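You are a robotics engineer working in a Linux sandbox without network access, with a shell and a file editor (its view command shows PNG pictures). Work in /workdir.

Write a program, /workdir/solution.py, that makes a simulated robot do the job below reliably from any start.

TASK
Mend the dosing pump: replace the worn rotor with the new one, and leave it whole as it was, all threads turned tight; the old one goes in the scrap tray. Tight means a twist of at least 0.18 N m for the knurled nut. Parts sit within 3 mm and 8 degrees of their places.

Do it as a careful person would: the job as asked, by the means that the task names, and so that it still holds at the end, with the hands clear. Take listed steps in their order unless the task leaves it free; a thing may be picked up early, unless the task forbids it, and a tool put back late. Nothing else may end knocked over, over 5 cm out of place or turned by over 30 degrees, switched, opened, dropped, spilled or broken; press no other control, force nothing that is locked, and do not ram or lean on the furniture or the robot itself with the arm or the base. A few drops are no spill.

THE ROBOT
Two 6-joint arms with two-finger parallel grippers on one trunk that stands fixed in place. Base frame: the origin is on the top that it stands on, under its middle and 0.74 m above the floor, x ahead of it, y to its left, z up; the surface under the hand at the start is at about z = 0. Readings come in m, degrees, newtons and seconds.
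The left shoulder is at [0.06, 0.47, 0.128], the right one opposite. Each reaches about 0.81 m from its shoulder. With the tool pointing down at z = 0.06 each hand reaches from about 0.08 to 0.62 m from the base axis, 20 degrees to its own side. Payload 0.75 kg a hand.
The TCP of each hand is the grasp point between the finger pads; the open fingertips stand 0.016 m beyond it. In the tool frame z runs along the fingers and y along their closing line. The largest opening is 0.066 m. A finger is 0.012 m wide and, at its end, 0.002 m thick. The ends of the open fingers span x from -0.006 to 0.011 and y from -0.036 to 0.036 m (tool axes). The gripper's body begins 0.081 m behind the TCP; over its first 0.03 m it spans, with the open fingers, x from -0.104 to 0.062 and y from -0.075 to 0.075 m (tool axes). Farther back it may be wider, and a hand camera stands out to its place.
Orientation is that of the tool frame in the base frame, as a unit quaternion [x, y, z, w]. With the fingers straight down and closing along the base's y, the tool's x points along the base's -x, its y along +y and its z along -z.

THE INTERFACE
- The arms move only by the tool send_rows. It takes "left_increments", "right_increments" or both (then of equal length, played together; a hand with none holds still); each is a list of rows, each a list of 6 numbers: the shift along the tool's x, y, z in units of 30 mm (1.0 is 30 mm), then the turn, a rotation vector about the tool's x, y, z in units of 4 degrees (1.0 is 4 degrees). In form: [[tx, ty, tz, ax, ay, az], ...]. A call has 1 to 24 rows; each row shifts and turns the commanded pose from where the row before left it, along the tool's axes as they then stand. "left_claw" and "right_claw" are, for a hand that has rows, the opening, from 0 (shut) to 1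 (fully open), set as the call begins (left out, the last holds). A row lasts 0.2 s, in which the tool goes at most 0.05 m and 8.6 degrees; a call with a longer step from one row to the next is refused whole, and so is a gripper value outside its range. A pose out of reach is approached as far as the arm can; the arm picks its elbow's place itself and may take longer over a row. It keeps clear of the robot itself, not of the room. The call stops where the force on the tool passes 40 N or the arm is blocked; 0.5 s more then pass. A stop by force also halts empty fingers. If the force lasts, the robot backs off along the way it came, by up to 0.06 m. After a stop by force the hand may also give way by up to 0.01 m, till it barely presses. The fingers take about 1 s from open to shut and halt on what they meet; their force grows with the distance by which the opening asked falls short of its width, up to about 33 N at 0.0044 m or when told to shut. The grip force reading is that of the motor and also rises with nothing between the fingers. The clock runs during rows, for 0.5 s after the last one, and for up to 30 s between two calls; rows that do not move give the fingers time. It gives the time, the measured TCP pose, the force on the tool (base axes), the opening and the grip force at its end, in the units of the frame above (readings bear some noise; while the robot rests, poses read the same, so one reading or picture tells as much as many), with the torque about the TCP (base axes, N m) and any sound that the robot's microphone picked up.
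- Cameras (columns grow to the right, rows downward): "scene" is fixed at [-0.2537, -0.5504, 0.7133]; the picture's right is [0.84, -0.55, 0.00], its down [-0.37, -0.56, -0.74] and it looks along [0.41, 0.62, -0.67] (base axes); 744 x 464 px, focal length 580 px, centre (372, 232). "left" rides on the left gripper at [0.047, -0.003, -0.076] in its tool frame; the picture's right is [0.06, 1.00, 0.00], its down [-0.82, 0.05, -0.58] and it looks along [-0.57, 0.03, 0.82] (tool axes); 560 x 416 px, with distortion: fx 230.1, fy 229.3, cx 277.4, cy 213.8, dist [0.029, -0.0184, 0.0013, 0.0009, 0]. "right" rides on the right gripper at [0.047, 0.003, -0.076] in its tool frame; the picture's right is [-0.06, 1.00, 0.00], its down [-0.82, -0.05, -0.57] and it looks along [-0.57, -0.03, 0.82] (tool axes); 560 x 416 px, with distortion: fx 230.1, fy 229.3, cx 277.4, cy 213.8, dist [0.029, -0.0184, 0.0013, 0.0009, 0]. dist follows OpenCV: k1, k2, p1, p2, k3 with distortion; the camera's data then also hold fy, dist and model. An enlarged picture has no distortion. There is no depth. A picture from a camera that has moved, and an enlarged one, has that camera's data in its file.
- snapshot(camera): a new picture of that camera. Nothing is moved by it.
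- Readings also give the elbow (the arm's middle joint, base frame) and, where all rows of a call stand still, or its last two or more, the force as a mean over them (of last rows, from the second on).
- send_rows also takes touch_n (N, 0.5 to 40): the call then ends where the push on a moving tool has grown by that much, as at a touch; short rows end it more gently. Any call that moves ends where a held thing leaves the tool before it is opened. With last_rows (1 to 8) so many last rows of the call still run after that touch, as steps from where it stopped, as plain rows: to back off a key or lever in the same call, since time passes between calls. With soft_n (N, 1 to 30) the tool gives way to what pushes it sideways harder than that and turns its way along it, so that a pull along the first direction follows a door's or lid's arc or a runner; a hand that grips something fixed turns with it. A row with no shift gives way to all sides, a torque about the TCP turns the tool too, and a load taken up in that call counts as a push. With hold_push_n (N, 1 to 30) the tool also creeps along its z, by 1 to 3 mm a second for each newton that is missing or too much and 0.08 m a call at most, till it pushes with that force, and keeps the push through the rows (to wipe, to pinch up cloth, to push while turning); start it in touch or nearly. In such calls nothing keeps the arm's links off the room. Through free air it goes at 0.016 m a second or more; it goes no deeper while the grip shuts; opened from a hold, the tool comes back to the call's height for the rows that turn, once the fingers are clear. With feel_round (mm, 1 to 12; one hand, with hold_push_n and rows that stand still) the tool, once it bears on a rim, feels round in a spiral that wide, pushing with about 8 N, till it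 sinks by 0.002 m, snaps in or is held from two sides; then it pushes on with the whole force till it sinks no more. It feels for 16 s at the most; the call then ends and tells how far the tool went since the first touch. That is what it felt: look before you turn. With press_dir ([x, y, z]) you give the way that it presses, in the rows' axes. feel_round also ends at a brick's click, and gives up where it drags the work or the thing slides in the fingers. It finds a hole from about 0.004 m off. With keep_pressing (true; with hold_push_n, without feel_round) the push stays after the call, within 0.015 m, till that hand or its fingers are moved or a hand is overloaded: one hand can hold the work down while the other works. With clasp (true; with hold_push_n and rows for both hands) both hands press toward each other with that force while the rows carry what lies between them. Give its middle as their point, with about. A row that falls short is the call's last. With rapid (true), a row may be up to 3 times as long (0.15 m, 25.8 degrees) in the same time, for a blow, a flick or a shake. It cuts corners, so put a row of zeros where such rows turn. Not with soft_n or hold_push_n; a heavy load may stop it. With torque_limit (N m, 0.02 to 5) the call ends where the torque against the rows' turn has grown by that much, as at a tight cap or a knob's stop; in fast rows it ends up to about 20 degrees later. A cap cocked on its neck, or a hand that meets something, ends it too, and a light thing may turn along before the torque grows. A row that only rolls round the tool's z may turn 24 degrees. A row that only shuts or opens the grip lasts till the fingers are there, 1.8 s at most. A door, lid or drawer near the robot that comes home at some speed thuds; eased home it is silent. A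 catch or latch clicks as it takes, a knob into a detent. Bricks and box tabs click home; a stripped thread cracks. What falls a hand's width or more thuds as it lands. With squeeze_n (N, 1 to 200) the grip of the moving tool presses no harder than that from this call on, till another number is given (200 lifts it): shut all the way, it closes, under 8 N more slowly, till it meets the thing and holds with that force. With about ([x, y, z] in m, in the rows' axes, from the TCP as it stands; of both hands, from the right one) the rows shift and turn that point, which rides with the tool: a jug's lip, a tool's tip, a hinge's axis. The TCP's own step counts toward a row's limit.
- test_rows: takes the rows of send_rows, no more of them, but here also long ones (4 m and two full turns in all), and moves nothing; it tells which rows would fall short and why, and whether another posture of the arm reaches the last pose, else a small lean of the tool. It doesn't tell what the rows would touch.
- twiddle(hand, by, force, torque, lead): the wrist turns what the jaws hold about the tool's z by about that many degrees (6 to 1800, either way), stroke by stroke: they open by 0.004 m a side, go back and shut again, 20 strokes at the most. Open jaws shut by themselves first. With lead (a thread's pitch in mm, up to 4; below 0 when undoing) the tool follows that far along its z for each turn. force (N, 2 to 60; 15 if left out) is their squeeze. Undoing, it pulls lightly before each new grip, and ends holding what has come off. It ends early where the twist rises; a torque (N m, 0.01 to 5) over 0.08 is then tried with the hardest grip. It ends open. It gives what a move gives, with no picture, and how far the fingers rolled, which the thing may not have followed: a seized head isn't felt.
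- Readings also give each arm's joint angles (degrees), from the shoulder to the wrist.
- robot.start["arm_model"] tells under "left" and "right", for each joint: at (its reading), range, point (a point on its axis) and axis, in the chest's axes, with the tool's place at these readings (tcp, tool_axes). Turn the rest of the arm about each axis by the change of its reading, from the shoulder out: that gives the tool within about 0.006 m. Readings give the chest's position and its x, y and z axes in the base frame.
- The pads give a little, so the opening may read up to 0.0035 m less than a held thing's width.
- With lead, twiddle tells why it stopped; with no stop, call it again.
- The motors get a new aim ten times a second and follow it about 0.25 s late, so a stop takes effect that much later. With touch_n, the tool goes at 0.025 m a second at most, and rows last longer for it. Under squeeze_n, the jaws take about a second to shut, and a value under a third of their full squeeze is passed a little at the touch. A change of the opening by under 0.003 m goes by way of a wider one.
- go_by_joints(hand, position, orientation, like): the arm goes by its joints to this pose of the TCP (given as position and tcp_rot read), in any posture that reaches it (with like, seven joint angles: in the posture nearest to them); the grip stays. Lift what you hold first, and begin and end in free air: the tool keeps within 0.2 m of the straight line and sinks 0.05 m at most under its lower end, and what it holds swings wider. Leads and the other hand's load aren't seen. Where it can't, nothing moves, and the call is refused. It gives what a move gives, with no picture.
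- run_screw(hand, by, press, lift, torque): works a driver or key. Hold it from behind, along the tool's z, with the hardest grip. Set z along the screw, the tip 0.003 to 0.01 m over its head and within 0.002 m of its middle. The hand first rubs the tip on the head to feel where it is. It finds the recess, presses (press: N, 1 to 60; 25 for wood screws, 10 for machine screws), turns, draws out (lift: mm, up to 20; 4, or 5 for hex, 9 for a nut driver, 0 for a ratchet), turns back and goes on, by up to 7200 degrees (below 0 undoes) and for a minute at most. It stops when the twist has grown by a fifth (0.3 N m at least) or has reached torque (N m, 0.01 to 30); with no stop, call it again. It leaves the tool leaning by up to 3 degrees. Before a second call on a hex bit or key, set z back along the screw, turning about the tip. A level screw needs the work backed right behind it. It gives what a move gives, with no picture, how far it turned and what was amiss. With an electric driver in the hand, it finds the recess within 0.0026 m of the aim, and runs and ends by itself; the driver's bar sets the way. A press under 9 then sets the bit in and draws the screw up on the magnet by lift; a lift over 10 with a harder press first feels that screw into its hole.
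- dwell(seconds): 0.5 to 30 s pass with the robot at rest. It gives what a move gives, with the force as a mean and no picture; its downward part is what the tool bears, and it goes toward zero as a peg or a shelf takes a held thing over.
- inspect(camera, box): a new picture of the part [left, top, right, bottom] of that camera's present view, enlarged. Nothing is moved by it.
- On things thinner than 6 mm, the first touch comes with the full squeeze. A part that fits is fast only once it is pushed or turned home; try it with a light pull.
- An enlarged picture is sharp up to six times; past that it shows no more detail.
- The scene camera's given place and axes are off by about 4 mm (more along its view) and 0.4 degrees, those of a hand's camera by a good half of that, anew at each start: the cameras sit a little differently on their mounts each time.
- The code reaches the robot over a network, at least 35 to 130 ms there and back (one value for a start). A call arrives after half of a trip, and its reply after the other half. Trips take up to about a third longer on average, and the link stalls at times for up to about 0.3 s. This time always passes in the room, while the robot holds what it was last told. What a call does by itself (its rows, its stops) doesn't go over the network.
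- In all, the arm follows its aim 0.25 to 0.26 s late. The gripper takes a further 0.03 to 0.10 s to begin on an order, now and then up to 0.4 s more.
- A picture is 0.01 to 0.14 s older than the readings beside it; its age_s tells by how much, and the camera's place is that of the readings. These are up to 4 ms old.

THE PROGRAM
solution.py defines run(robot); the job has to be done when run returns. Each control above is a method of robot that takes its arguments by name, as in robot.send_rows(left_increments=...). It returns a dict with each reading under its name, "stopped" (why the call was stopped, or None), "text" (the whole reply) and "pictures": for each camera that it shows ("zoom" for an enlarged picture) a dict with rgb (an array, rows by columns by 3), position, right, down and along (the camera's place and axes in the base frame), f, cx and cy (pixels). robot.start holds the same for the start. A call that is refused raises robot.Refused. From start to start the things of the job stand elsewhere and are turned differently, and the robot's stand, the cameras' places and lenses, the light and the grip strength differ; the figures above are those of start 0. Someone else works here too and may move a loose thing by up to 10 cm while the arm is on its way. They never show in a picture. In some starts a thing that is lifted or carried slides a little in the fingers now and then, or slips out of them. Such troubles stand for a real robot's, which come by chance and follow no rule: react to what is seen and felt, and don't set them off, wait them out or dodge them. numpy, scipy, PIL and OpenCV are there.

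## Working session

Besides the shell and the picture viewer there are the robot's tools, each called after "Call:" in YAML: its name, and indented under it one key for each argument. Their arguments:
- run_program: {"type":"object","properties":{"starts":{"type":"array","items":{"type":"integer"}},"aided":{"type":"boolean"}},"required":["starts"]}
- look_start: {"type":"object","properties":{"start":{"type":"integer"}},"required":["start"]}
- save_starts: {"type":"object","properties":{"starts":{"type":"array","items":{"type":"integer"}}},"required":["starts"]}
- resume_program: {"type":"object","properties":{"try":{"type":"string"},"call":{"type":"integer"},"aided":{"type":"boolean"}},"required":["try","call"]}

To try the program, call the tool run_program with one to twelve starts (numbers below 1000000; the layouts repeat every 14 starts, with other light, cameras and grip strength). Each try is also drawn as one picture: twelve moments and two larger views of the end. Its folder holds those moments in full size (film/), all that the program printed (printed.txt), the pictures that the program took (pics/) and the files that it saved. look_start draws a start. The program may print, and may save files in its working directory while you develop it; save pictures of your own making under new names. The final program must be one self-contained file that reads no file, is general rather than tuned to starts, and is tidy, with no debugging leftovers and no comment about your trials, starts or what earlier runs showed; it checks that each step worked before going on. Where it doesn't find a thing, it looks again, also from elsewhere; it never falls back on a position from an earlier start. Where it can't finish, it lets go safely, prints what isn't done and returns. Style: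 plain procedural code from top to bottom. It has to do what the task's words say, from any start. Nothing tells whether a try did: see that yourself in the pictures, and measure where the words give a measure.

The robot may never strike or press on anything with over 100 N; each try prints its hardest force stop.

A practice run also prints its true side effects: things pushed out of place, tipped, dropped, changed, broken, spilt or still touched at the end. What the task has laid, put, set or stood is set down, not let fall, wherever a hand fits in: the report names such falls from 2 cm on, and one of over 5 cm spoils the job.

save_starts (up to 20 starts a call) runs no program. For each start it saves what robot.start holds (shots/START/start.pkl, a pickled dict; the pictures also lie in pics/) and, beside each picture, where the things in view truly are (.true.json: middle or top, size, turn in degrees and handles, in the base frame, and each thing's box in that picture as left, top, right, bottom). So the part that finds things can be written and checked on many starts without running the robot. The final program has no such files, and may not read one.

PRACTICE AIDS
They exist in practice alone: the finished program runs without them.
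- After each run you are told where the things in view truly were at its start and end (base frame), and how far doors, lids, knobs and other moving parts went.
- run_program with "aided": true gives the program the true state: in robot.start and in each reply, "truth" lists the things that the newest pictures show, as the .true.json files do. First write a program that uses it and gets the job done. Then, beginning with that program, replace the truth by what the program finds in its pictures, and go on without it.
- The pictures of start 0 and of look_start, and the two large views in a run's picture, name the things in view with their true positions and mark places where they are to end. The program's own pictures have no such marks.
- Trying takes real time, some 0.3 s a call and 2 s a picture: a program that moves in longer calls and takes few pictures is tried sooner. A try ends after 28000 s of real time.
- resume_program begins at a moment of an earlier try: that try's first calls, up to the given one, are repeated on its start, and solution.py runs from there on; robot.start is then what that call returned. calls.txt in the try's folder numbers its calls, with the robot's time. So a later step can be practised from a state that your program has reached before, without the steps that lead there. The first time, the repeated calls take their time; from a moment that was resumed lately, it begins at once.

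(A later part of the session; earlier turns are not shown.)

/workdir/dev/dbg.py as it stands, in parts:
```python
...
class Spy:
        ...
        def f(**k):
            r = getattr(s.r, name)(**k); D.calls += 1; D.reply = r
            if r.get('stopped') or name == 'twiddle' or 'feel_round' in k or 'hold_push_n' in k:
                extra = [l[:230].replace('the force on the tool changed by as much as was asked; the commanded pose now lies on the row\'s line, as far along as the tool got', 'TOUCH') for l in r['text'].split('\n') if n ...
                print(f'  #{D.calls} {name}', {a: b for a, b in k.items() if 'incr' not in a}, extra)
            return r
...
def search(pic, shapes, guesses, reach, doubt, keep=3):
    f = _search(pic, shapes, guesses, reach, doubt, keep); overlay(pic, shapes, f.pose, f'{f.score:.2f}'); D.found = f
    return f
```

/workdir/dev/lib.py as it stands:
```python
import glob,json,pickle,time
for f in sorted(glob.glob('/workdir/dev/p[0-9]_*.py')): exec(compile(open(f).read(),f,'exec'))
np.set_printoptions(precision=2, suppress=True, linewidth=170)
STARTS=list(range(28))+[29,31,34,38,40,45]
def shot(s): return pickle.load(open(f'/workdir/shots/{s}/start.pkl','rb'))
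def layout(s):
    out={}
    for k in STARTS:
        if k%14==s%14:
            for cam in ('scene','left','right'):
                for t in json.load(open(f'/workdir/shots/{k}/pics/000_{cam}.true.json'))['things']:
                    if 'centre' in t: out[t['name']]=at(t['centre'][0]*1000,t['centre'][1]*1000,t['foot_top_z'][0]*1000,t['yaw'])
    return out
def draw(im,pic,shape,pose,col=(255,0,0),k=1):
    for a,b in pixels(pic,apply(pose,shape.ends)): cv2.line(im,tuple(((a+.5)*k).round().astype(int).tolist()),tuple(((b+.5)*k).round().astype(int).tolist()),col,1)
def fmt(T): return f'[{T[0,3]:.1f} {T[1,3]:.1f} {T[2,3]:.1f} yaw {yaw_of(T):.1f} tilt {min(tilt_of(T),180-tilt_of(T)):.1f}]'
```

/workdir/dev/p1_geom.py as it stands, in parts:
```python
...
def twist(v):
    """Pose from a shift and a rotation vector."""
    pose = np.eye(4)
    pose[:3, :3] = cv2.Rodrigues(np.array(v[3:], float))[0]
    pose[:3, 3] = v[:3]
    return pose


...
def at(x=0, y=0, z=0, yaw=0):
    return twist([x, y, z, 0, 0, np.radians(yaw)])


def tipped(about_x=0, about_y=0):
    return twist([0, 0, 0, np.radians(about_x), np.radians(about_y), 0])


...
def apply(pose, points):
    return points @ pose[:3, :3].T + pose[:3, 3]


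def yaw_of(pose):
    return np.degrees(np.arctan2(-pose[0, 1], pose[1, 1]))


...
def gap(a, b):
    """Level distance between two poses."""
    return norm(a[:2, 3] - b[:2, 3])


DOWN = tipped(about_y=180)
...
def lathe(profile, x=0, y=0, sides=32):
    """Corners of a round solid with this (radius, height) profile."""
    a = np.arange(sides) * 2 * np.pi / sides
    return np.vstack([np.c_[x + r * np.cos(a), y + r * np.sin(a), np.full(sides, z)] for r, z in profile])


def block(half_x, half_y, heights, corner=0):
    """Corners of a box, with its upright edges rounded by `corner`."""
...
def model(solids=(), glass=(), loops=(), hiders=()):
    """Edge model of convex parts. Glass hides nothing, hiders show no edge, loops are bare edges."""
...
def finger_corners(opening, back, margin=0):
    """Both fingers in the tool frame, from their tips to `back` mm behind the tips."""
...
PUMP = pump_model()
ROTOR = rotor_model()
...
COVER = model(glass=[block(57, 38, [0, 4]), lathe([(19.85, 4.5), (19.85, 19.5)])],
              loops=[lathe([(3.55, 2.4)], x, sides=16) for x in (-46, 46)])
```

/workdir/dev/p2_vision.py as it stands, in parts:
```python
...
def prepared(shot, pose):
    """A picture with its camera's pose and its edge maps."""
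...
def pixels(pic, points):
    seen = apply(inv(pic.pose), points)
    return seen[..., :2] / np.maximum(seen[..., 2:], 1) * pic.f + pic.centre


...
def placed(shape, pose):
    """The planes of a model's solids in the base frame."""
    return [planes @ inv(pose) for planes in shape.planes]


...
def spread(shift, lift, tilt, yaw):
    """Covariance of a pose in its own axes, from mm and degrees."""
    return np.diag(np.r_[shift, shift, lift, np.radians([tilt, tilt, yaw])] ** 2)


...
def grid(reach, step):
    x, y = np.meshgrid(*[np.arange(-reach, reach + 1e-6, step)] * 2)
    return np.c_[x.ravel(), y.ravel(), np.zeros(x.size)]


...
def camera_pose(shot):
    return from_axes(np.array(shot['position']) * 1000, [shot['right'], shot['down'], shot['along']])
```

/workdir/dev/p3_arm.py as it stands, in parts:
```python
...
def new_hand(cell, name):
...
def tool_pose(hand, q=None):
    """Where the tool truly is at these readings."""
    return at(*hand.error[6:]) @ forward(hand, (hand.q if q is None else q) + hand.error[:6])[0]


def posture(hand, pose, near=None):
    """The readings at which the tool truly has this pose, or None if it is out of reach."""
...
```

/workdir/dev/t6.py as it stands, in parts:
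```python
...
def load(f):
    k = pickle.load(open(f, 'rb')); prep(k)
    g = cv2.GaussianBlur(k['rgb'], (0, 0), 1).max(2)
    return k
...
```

Call:
run_program:
  starts: [3,6,8,9,10,15,23,26]
  aided: true

```text
start 3: the program ran to its end; ended at 23 s after 9 calls; force stops 0; side effects: none; picture: runs/022_start3/film.png
truly, at the start (base frame, m): dosing pump middle [0.162, 0.021, 0.05], turned 76.0 degrees; pump cover middle [0.162, 0.021, 0.094], turned 76.0 degrees; knurled nut middle [0.151, -0.023, 0.104], turned 76.0 degrees; knurled nut middle [0.174, 0.066, 0.104], turned 76.0 degrees; worn rotor middle [0.162, 0.021, 0.082], turned 76.0 degrees; scrap tray top [0.081, 0.266, 0.004], turned 100.0 degrees; scrap tray middle [0.081, 0.266, 0.015], turned 100.0 degrees; spares tray middle [0.088, -0.266, 0.007], turned 104.0 degrees
truly, at the end (base frame, m): dosing pump middle [0.162, 0.021, 0.05], turned 76.0 degrees; new rotor middle [0.141, -0.222, 0.02], turned 77.0 degrees; pump cover middle [0.162, 0.021, 0.094], turned 76.0 degrees; knurled nut middle [0.151, -0.023, 0.104], turned 76.0 degrees; knurled nut middle [0.174, 0.066, 0.104], turned 76.0 degrees; worn rotor middle [0.162, 0.021, 0.082], turned 76.0 degrees; scrap tray top [0.081, 0.266, 0.004], turned 100.0 degrees; scrap tray middle [0.081, 0.266, 0.015], turned 100.0 degrees; spares tray middle [0.088, -0.266, 0.007], turned 104.0 degrees; dosing pump leaflet middle [-0.187, 0.08, 0.133], turned 94.0 degrees

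start 6: the program ran to its end; ended at 17 s after 9 calls; force stops 0; side effects: none; picture: runs/022_start6/film.png
truly, at the start (base frame, m): dosing pump middle [0.118, -0.117, 0.05], turned -92.0 degrees; new rotor middle [0.139, 0.131, 0.02], turned 121.0 degrees; pump cover middle [0.118, -0.117, 0.094], turned -92.0 degrees; knurled nut middle [0.12, -0.071, 0.104], turned -92.0 degrees; knurled nut middle [0.117, -0.163, 0.104], turned -92.0 degrees; worn rotor middle [0.118, -0.117, 0.082], turned -92.0 degrees; scrap tray top [0.243, -0.354, 0.004], turned -118.0 degrees; scrap tray middle [0.243, -0.354, 0.015], turned -118.0 degrees
truly, at the end (base frame, m): dosing pump middle [0.118, -0.117, 0.05], turned -92.0 degrees; new rotor middle [0.139, 0.131, 0.02], turned 121.0 degrees; pump cover middle [0.118, -0.117, 0.094], turned -92.0 degrees; knurled nut middle [0.12, -0.071, 0.104], turned -92.0 degrees; knurled nut middle [0.117, -0.163, 0.104], turned -92.0 degrees; worn rotor middle [0.118, -0.117, 0.082], turned -92.0 degrees; scrap tray top [0.243, -0.354, 0.004], turned -118.0 degrees; spares tray middle [0.073, 0.176, 0.007], turned -94.0 degrees; scrap tray middle [0.243, -0.354, 0.015], turned -118.0 degrees; dosing pump leaflet middle [0.384, -0.01, 0.133], turned -88.0 degrees

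start 8: the program ran to its end; ended at 22 s after 9 calls; force stops 0; side effects: none; picture: runs/022_start8/film.png
truly, at the start (base frame, m): dosing pump middle [0.163, -0.018, 0.05], turned -114.0 degrees; new rotor middle [0.174, 0.333, 0.02], turned 113.0 degrees; pump cover middle [0.163, -0.018, 0.094], turned -114.0 degrees; knurled nut middle [0.182, 0.024, 0.104], turned -114.0 degrees; knurled nut middle [0.144, -0.06, 0.104], turned -114.0 degrees; worn rotor middle [0.163, -0.018, 0.082], turned -114.0 degrees; scrap tray top [0.076, -0.226, 0.004], turned -82.0 degrees; dosing pump leaflet middle [0.411, 0.052, 0.133], turned -94.0 degrees; spares tray middle [0.144, 0.253, 0.007], turned -69.0 degrees; scrap tray middle [0.076, -0.226, 0.015], turned -82.0 degrees
truly, at the end (base frame, m): dosing pump middle [0.163, -0.018, 0.05], turned -114.0 degrees; new rotor middle [0.174, 0.333, 0.02], turned 113.0 degrees; pump cover middle [0.163, -0.018, 0.094], turned -114.0 degrees; knurled nut middle [0.182, 0.024, 0.104], turned -114.0 degrees; knurled nut middle [0.144, -0.06, 0.104], turned -114.0 degrees; worn rotor middle [0.163, -0.018, 0.082], turned -114.0 degrees; scrap tray top [0.076, -0.226, 0.004], turned -82.0 degrees; scrap tray middle [0.076, -0.226, 0.015], turned -82.0 degrees; spares tray middle [0.144, 0.253, 0.007], turned -69.0 degrees; dosing pump leaflet middle [0.411, 0.052, 0.133], turned -94.0 degrees

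start 9: the program ran to its end; ended at 22 s after 9 calls; force stops 0; side effects: none; picture: runs/022_start9/film.png
truly, at the start (base frame, m): dosing pump middle [0.134, 0.008, 0.05], turned -97.0 degrees; new rotor middle [0.067, 0.208, 0.02], turned 94.0 degrees; pump cover middle [0.134, 0.008, 0.094], turned -97.0 degrees; knurled nut middle [0.139, 0.054, 0.104], turned -97.0 degrees; knurled nut middle [0.128, -0.038, 0.104], turned -97.0 degrees; worn rotor middle [0.134, 0.008, 0.082], turned -97.0 degrees; scrap tray top [0.176, -0.238, 0.004], turned -90.0 degrees; dosing pump leaflet middle [0.395, 0.041, 0.133], turned -87.0 degrees; scrap tray middle [0.176, -0.238, 0.015], turned -90.0 degrees; spares tray middle [0.095, 0.279, 0.007], turned -68.0 degrees
truly, at the end (base frame, m): dosing pump middle [0.134, 0.008, 0.05], turned -97.0 degrees; new rotor middle [0.067, 0.208, 0.02], turned 94.0 degrees; pump cover middle [0.134, 0.008, 0.094], turned -97.0 degrees; knurled nut middle [0.139, 0.054, 0.104], turned -97.0 degrees; knurled nut middle [0.128, -0.038, 0.104], turned -97.0 degrees; worn rotor middle [0.134, 0.008, 0.082], turned -97.0 degrees; scrap tray top [0.176, -0.238, 0.004], turned -90.0 degrees; spares tray middle [0.095, 0.279, 0.007], turned -68.0 degrees; scrap tray middle [0.176, -0.238, 0.015], turned -90.0 degrees; dosing pump leaflet middle [0.395, 0.041, 0.133], turned -87.0 degrees

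start 10: the program ran to its end; ended at 23 s after 9 calls; force stops 0; side effects: none; picture: runs/022_start10/film.png
truly, at the start (base frame, m): dosing pump middle [0.157, 0.036, 0.05], turned 79.0 degrees; new rotor middle [0.038, -0.274, 0.02], turned 145.0 degrees; pump cover middle [0.157, 0.036, 0.094], turned 79.0 degrees; knurled nut middle [0.148, -0.009, 0.104], turned 79.0 degrees; knurled nut middle [0.166, 0.081, 0.104], turned 79.0 degrees; worn rotor middle [0.157, 0.036, 0.082], turned 79.0 degrees; scrap tray middle [0.064, 0.274, 0.015], turned 97.0 degrees; spares tray middle [0.103, -0.258, 0.007], turned 111.0 degrees
truly, at the end (base frame, m): dosing pump middle [0.157, 0.036, 0.05], turned 79.0 degrees; new rotor middle [0.038, -0.274, 0.02], turned 145.0 degrees; pump cover middle [0.157, 0.036, 0.094], turned 79.0 degrees; knurled nut middle [0.148, -0.009, 0.104], turned 79.0 degrees; knurled nut middle [0.166, 0.081, 0.104], turned 79.0 degrees; worn rotor middle [0.157, 0.036, 0.082], turned 79.0 degrees; scrap tray top [0.064, 0.274, 0.004], turned 97.0 degrees; spares tray middle [0.103, -0.258, 0.007], turned 111.0 degrees; scrap tray middle [0.064, 0.274, 0.015], turned 97.0 degrees; dosing pump leaflet middle [-0.179, 0.01, 0.133], turned 90.0 degrees

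start 15: the program ran to its end; ended at 18 s after 9 calls; force stops 0; side effects: none; picture: runs/022_start15/film.png
truly, at the start (base frame, m): dosing pump middle [0.16, 0.123, 0.05], turned -86.0 degrees; new rotor middle [0.063, 0.103, 0.016], turned -84.0 degrees; pump cover middle [0.16, 0.123, 0.094], turned -86.0 degrees; knurled nut middle [0.157, 0.169, 0.104], turned -86.0 degrees; knurled nut middle [0.164, 0.077, 0.104], turned -86.0 degrees; worn rotor middle [0.16, 0.123, 0.082], turned -86.0 degrees; scrap tray top [0.147, -0.176, 0.004], turned -104.0 degrees; spares tray middle [0.25, 0.378, 0.007], turned -67.0 degrees; scrap tray middle [0.147, -0.176, 0.015], turned -104.0 degrees
truly, at the end (base frame, m): dosing pump middle [0.16, 0.123, 0.05], turned -86.0 degrees; new rotor middle [0.063, 0.103, 0.016], turned -84.0 degrees; pump cover middle [0.16, 0.123, 0.094], turned -86.0 degrees; knurled nut middle [0.157, 0.169, 0.104], turned -86.0 degrees; knurled nut middle [0.164, 0.077, 0.104], turned -86.0 degrees; worn rotor middle [0.16, 0.123, 0.082], turned -86.0 degrees; scrap tray top [0.147, -0.176, 0.004], turned -104.0 degrees; scrap tray middle [0.147, -0.176, 0.015], turned -104.0 degrees; spares tray middle [0.25, 0.378, 0.007], turned -67.0 degrees; dosing pump leaflet middle [0.364, -0.024, 0.133], turned -89.0 degrees

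start 23: the program ran to its end; ended at 23 s after 10 calls; force stops 0; side effects: none; picture: runs/022_start23/film.png
truly, at the start (base frame, m): dosing pump middle [0.134, 0.008, 0.05], turned -97.0 degrees; new rotor middle [0.067, 0.208, 0.02], turned 94.0 degrees; pump cover middle [0.134, 0.008, 0.094], turned -97.0 degrees; knurled nut middle [0.139, 0.054, 0.104], turned -97.0 degrees; knurled nut middle [0.128, -0.038, 0.104], turned -97.0 degrees; worn rotor middle [0.134, 0.008, 0.082], turned -97.0 degrees; scrap tray top [0.176, -0.238, 0.004], turned -90.0 degrees; dosing pump leaflet middle [0.395, 0.041, 0.133], turned -87.0 degrees; scrap tray middle [0.176, -0.238, 0.015], turned -90.0 degrees; spares tray middle [0.095, 0.279, 0.007], turned -68.0 degrees
truly, at the end (base frame, m): dosing pump middle [0.134, 0.008, 0.05], turned -97.0 degrees; new rotor middle [0.067, 0.208, 0.02], turned 94.0 degrees; pump cover middle [0.134, 0.008, 0.094], turned -97.0 degrees; knurled nut middle [0.139, 0.054, 0.104], turned -97.0 degrees; knurled nut middle [0.128, -0.038, 0.104], turned -97.0 degrees; worn rotor middle [0.134, 0.008, 0.082], turned -97.0 degrees; scrap tray top [0.176, -0.238, 0.004], turned -90.0 degrees; spares tray middle [0.095, 0.279, 0.007], turned -68.0 degrees; scrap tray middle [0.176, -0.238, 0.015], turned -90.0 degrees; dosing pump leaflet middle [0.395, 0.041, 0.133], turned -87.0 degrees

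start 26: the program ran to its end; ended at 23 s after 9 calls; force stops 0; side effects: none; picture: runs/022_start26/film.png
truly, at the start (base frame, m): dosing pump middle [0.12, 0.039, 0.05], turned 91.0 degrees; new rotor middle [0.122, -0.251, 0.02], turned 137.0 degrees; pump cover middle [0.12, 0.039, 0.094], turned 91.0 degrees; knurled nut middle [0.12, -0.007, 0.104], turned 91.0 degrees; knurled nut middle [0.119, 0.085, 0.104], turned 91.0 degrees; worn rotor middle [0.12, 0.039, 0.082], turned 91.0 degrees; scrap tray top [0.12, 0.231, 0.004], turned 90.0 degrees; scrap tray middle [0.12, 0.231, 0.015], turned 90.0 degrees; spares tray middle [0.129, -0.247, 0.007], turned 71.0 degrees
truly, at the end (base frame, m): dosing pump middle [0.12, 0.039, 0.05], turned 91.0 degrees; new rotor middle [0.122, -0.251, 0.02], turned 137.0 degrees; pump cover middle [0.12, 0.039, 0.094], turned 91.0 degrees; knurled nut middle [0.12, -0.007, 0.104], turned 91.0 degrees; knurled nut middle [0.119, 0.085, 0.104], turned 91.0 degrees; worn rotor middle [0.12, 0.039, 0.082], turned 91.0 degrees; scrap tray top [0.12, 0.231, 0.004], turned 90.0 degrees; scrap tray middle [0.12, 0.231, 0.015], turned 90.0 degrees; spares tray middle [0.129, -0.247, 0.007], turned 71.0 degrees; dosing pump leaflet middle [-0.16, 0.08, 0.133], turned 89.0 degrees
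```

```bash
cd /workdir/dev; cat >> lib.py <<'E'
_layout=layout
def layout(s):
    out=_layout(s); k=s%14
    if k==6: out['spares tray']=at(73,176,0,-94); out['scrap tray']=at(243,-354,0,-118)
    if k in(3,6,10,12): out['dosing pump leaflet']={3:at(-187,80,0,94),6:at(384,-10,0,-88),10:at(-179,10,0,90),12:at(-160,80,0,89)}[k]
    return out
PARKED=[3,6,8,9,10,15,23,26]
def parked(s,cam):
    d=pickle.load(open(f'/workdir/runs/022_start{s}/parked.pkl','rb')); p=d[cam]; pic=prepared(p,camera_pose(p))
    if cam!='scene': pic.hiders=placed(model(hiders=finger_corners(66,75,3)),d[cam+'_tool'])
    return pic
E
cat > t8.py <<'E'
exec(open('lib.py').read())
t=[]
for s in PARKED:
    t.append(np.hstack([cv2.resize(parked(s,c).rgb,(w,200),interpolation=cv2.INTER_AREA) for c,w in(('scene',320),('left',269),('right',269))]))
cv2.imwrite('../m1.png',np.hstack([np.vstack(t[:4]),np.vstack(t[4:])])[...,::-1])
E
python3 t8.py
```

```text
[ WARN:0@1.836] global loadsave.cpp:1063 imwrite_ Unsupported depth image for selected encoder is fallbacked to CV_8U.
```

View /workdir/m1.png

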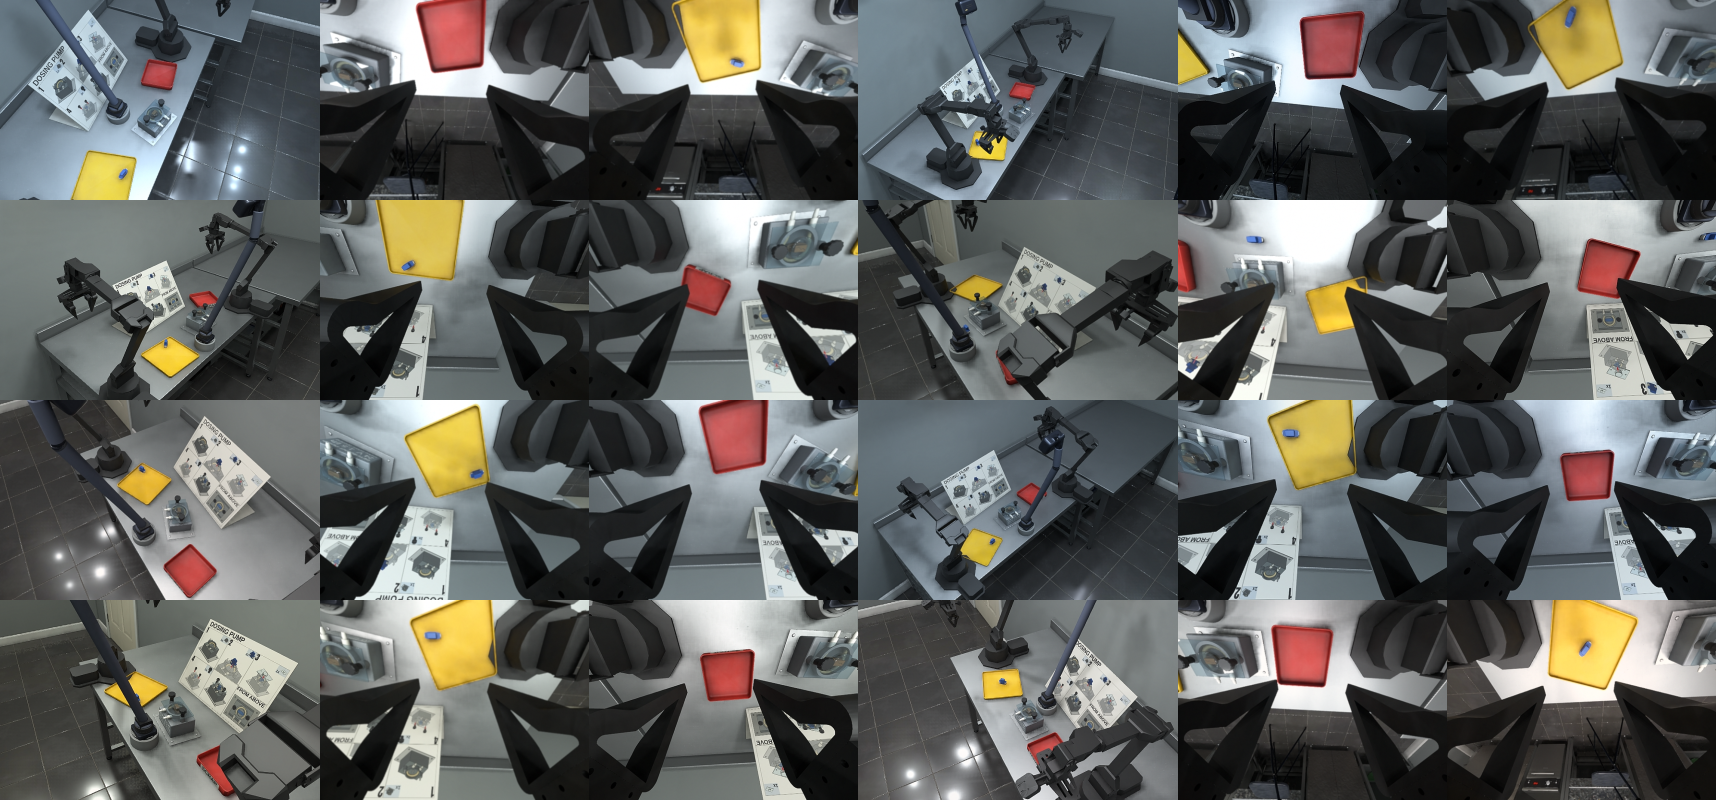

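```bash
cd /workdir/dev; cat > t11.py <<'E'
exec(open('lib.py').read())
import sys
LEAFLET = model([np.array([[x, y, z] for x in (-210, 210) for y, z in ((-96.5, 0), (96.5, 0), (52, 265))])])
SCRAP = model([block(74.5, 74.5, [0, 29], 10)]); SPARES = model([block(99.5, 99.5, [0, 13], 10)])
MASTS = [lathe([(45, 0), (45, 35)], sides=12), lathe([(30, 35), (26, 75)], sides=8), apply(at(30) @ tipped(0, -18), lathe([(18, 60), (20, 800)], sides=8))]
KNOB = model([lathe([(6.9, 0), (6.9, 20)], sides=16), lathe([(12.5, 20), (12.5, 31)], sides=24)])
def frame(hx, hy, z):
    return np.array([[hx * a, hy * b, z] for a, b in ((1, .6), (1, -.6), (-1, .6), (-1, -.6), (.6, 1), (-.6, 1), (.6, -1), (-.6, -1))])
def like(*colour):
    hue = np.diff(np.log(colour))
    return lambda logs: np.exp(-4 * ((np.diff(logs) - hue) ** 2).sum(-1) / (hue ** 2).sum())
dark = lambda logs: -logs.mean(-1)
def joints(hand):
    pose=np.eye(4); pts=[]
    for axis, point, angle in zip(hand.axes, hand.points, hand.q - hand.zero):
        pts.append(apply(pose, point)); pose = pose @ twist(np.r_[point, axis * angle]) @ at(*-point)
    return np.array(pts)
def arm_solids(hand):
    p=joints(hand); ball=lathe([(30,-40),(50,0),(30,40)],sides=8); T=tool_pose(hand)
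    return [lathe([(110,0),(110,20),(70,110)],*p[0,:2],sides=8)]+[np.vstack([a+ball,b+ball]) for a,b in((p[1],p[2]),(p[2],p[4]),(p[4],apply(T,np.array([0,0,-90]))))]+[apply(T,c) for c in (block(30,80,[-115,15]),block(88,32,[-160,-78])+[-23,0,0])]
def mask(pic,solids):
    m=np.zeros(pic.size[::-1],np.uint8)
    for c in solids:
        if (apply(inv(pic.pose),c)[:,2]>5).all(): cv2.fillConvexPoly(m,cv2.convexHull(pixels(pic,c).clip(-1e4,1e4).astype(np.int32)),1)
    return m>0
def spot(pic, th, middle, reach):
    tint = cv2.GaussianBlur(th.tint(np.log(pic.rgb + 8)).astype(np.float32), (0, 0), 1)
    if th.tint is dark or th.step>10: tint=tint-np.median(tint)
    tint[pic.masked]=np.nan
    spots = middle + grid(reach, th.step)
    uv = pixels(pic, spots + [0, 0, th.inside[:, 2].mean()])
    spots = spots[((uv > 0) & (uv < pic.size)).all(1)]
    poses, scores = [], []
    for yaw in np.arange(0, th.sym, np.degrees(th.step / norm(th.inside[:, :2], axis=1).max())):
        a, b = (cv2.remap(tint, pixels(pic, apply(at(yaw=yaw), p) + spots[:, None]).astype(np.float32), None, cv2.INTER_NEAREST, borderValue=np.nan) for p in (th.inside, th.outside))
        score = np.nan_to_num(np.tanh((a-b)/th.c)).mean(1)
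        for k in np.argsort(-score)[:40]: poses.append(at(*spots[k], yaw)); scores.append(score[k])
    best = []
    for k in np.argsort(scores)[::-1]:
        if all(gap(poses[k], p) > 4*th.step for _, p in best): best.append((scores[k], poses[k]))
        if len(best) == 6: break
    return best
face = at(y=-22.25, z=132.5) @ tipped(60.7)
def rim(hx,hy,z,a,b):
    t=np.linspace(-.85,.85,5)
    return [np.vstack([np.c_[s*(hx+d)+0*t,hy*t,z+0*t] for s in(-1,1)]+[np.c_[hx*t,s*(hy+d)+0*t,z+0*t] for s in(-1,1)]) for d in (-a,b)]
def R(shapes,sym,turns,step,tint,c,io): return Record(shapes=shapes,sym=sym,turns=turns,step=step,tint=tint,c=c,inside=io[0],outside=io[1])
TH={'dosing pump':R([(PUMP,at()),(COVER,at(z=84)),(KNOB,at(46,0,88)),(KNOB,at(-46,0,88))],180,(-6,-3,0,3,6,174,177,180,183,186),4,dark,0.6,[np.vstack([lathe([(r,114)],x,sides=10) for x in(-46,46)]) for r in(9,21)]),
 'dosing pump leaflet':R([(LEAFLET,at())],360,(-3,0,3),12,lambda l:l.mean(-1),0.4,[apply(face,p) for p in rim(210,152,0,12,14)]),
 'scrap tray':R([(SCRAP,at())],90,(-4,0,4),8,like(210,72,68),0.4,rim(75,75,15,14,18)),
 'spares tray':R([(SPARES,at())],90,(-4,0,4),8,like(235,195,62),0.4,rim(100,100,7,12,14)),
 'new rotor':R([(ROTOR,at())],180,(-12,0,12),4,like(70,115,205),0.4,rim(16,6,18,4,14)),
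}
def zoom(pic,pts,margin=8):
    uv = pixels(pic, pts).clip(0, pic.size)
    half = pic.size / 2 * np.clip(((np.ptp(uv, axis=0) + 2 * margin) / pic.size).max(), 1 / 3, 1)
    m = ((uv.min(0) + uv.max(0)) / 2).clip(half, pic.size - half); a=(m-half).round().astype(int); b=(m+half).round().astype(int); k=pic.size[0]/(b[0]-a[0])
    z=prepared(dict(rgb=cv2.resize(pic.rgb[a[1]:b[1],a[0]:b[0]],None,fx=k,fy=k,interpolation=cv2.INTER_CUBIC).clip(0,255),f=pic.f*k,cx=(pic.centre[0]+.5-a[0])*k,cy=(pic.centre[1]+.5-a[1])*k),pic.pose); z.hiders=pic.hiders; return z
for name in sys.argv[1].split(','):
  th=TH[name]; print(name)
  for s,pk in [(s,1) for s in PARKED]+[(s,0) for s in STARTS[::2]]:
    st=shot(s); cell=Record(robot=Record(start=st)); H=[new_hand(cell,n) for n in('left','right')]
    if pk:
        pic=parked(s,'scene')
        for h,side in zip(H,(1,-1)): h.q=posture(h,at(280,470*side,300)@DOWN)
    else: p=st['pictures']['scene']; pic=prepared(p,camera_pose(p))
    L=layout(s); solids=MASTS+arm_solids(H[0])+arm_solids(H[1]); pic.masked=mask(pic,solids[2:]); pic.hiders=placed(model(hiders=solids),at())
    t=time.time(); tries=spot(pic,th,np.array([100,0,4. if name=='new rotor' else 0]),350); t=time.time()-t
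    pts=np.vstack([apply(o,m.corners) for m,o in th.shapes])
    fs=[search(zoom(pic,apply(T,pts)),th.shapes,[T@at(yaw=y) for y in th.turns],3*th.step,spread(10,3,0.4,4),4) for _,T in tries[:4]]
    k=int(np.argmax([f.score for f in fs])); f=fs[k]
    other=[(a,g.score) for (a,_),g in zip(tries,fs) if gap(g.pose,f.pose)>30]+[(0,0)]
    e=inv(L[name])@f.pose; sym=360 if 'pump' in name else th.sym
    print(s,f'{t:.1f}s r{k} tint {tries[k][0]:.2f}/{other[0][0]:.2f} fit {f.score:.2f}/{max([o[1] for o in other]):.2f} err {gap(tries[k][1],L[name]):.0f} {norm(e[:3,3]):.0f} {(yaw_of(e)+sym/2)%sym-sym/2:.0f}',flush=True)
E
export OMP_NUM_THREADS=1 OPENBLAS_NUM_THREADS=1; (python3 t11.py 'dosing pump' > o1.txt &  python3 t11.py 'dosing pump leaflet' > o2.txt; wait); paste o1.txt o2.txt
```

```text
dosing pump	dosing pump leaflet
3 8.6s r0 tint 0.69/0.66 fit 0.53/0.15 err 7 9 0	3 2.9s r0 tint 0.77/0.50 fit 0.86/0.38 err 15 9 1
6 7.1s r1 tint 0.64/0.69 fit 0.18/0.13 err 63 73 -96	6 2.5s r0 tint 0.60/0.46 fit 0.87/0.43 err 31 25 0
8 8.3s r0 tint 0.72/0.67 fit 0.38/0.12 err 13 7 -1	8 2.3s r0 tint 0.81/0.49 fit 0.85/0.47 err 6 7 0
9 8.2s r0 tint 0.70/0.67 fit 0.34/0.22 err 18 7 -180	9 2.1s r0 tint 0.73/0.59 fit 0.85/0.68 err 32 12 1
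10 6.5s r3 tint 0.57/0.71 fit 0.31/0.18 err 13 17 -1	10 2.1s r0 tint 0.50/0.41 fit 0.68/0.28 err 33 31 1
15 7.7s r0 tint 0.70/0.64 fit 0.37/0.10 err 8 2 0	15 2.1s r1 tint 0.46/0.48 fit 0.89/0.35 err 14 3 -0
23 8.0s r0 tint 0.71/0.67 fit 0.37/0.13 err 2 4 -1	23 2.5s r0 tint 0.86/0.53 fit 0.85/0.46 err 17 11 -1
26 6.6s r0 tint 0.67/0.66 fit 0.46/0.17 err 9 13 -0	26 3.1s r1 tint 0.41/0.47 fit 0.68/0.21 err 88 56 -1
0 6.0s r1 tint 0.63/0.65 fit 0.29/0.10 err 11 5 -0	0 3.0s r3 tint 0.41/0.50 fit 0.25/0.25 err 309 320 -102
2 6.0s r0 tint 0.68/0.62 fit 0.18/0.15 err 281 285 -3	2 3.1s r0 tint 0.45/0.44 fit 0.84/0.14 err 4 8 0
4 6.0s r0 tint 0.57/0.56 fit 0.28/0.13 err 24 24 1	4 2.7s r1 tint 0.42/0.45 fit 0.27/0.11 err 333 338 124
6 5.8s r2 tint 0.64/0.69 fit 0.17/0.15 err 63 74 -97	6 3.1s r0 tint 0.74/0.47 fit 0.77/0.39 err 31 22 -0
8 4.5s r0 tint 0.72/0.66 fit 0.38/0.12 err 13 7 -0	8 2.6s r0 tint 0.45/0.43 fit 0.27/0.23 err 315 309 107
10 5.7s r1 tint 0.60/0.63 fit 0.15/0.14 err 312 311 -18	10 2.3s r3 tint 0.42/0.55 fit 0.63/0.62 err 61 20 1
12 5.6s r0 tint 0.76/0.66 fit 0.16/0.15 err 221 226 -92	12 2.2s r1 tint 0.45/0.47 fit 0.30/0.28 err 295 294 -95
14 5.8s r0 tint 0.69/0.61 fit 0.44/0.15 err 13 8 1	14 1.9s r1 tint 0.50/0.53 fit 0.27/0.25 err 354 387 -107
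16 5.4s r0 tint 0.69/0.60 fit 0.35/0.15 err 29 9 1	16 2.2s r2 tint 0.47/0.58 fit 0.27/0.17 err 300 300 -106
18 5.7s r2 tint 0.59/0.65 fit 0.13/0.09 err 64 58 -93	18 2.1s r2 tint 0.41/0.43 fit 0.83/0.14 err 18 6 -0
20 5.2s r0 tint 0.63/0.62 fit 0.44/0.13 err 19 3 0	20 1.8s r0 tint 0.88/0.56 fit 0.83/0.47 err 15 5 0
22 6.0s r0 tint 0.76/0.00 fit 0.17/0.00 err 330 342 -156	22 2.4s r0 tint 0.47/0.45 fit 0.31/0.28 err 402 427 4
24 6.0s r1 tint 0.57/0.57 fit 0.17/0.11 err 274 286 -159	24 2.1s r0 tint 0.55/0.44 fit 0.80/0.22 err 16 7 0
26 6.0s r0 tint 0.67/0.59 fit 0.18/0.16 err 303 315 60	26 2.0s r2 tint 0.36/0.38 fit 0.31/0.25 err 318 336 111
29 5.3s r1 tint 0.65/0.65 fit 0.14/0.14 err 266 280 -5	29 2.1s r0 tint 0.78/0.54 fit 0.92/0.41 err 3 8 -1
34 5.4s r1 tint 0.64/0.68 fit 0.33/0.21 err 15 7 180	34 2.7s r1 tint 0.57/0.58 fit 0.98/0.19 err 38 12 -0
40 5.5s r2 tint 0.48/0.56 fit 0.15/0.14 err 167 171 39	40 1.9s r0 tint 0.84/0.50 fit 0.70/0.36 err 12 13 -0
```

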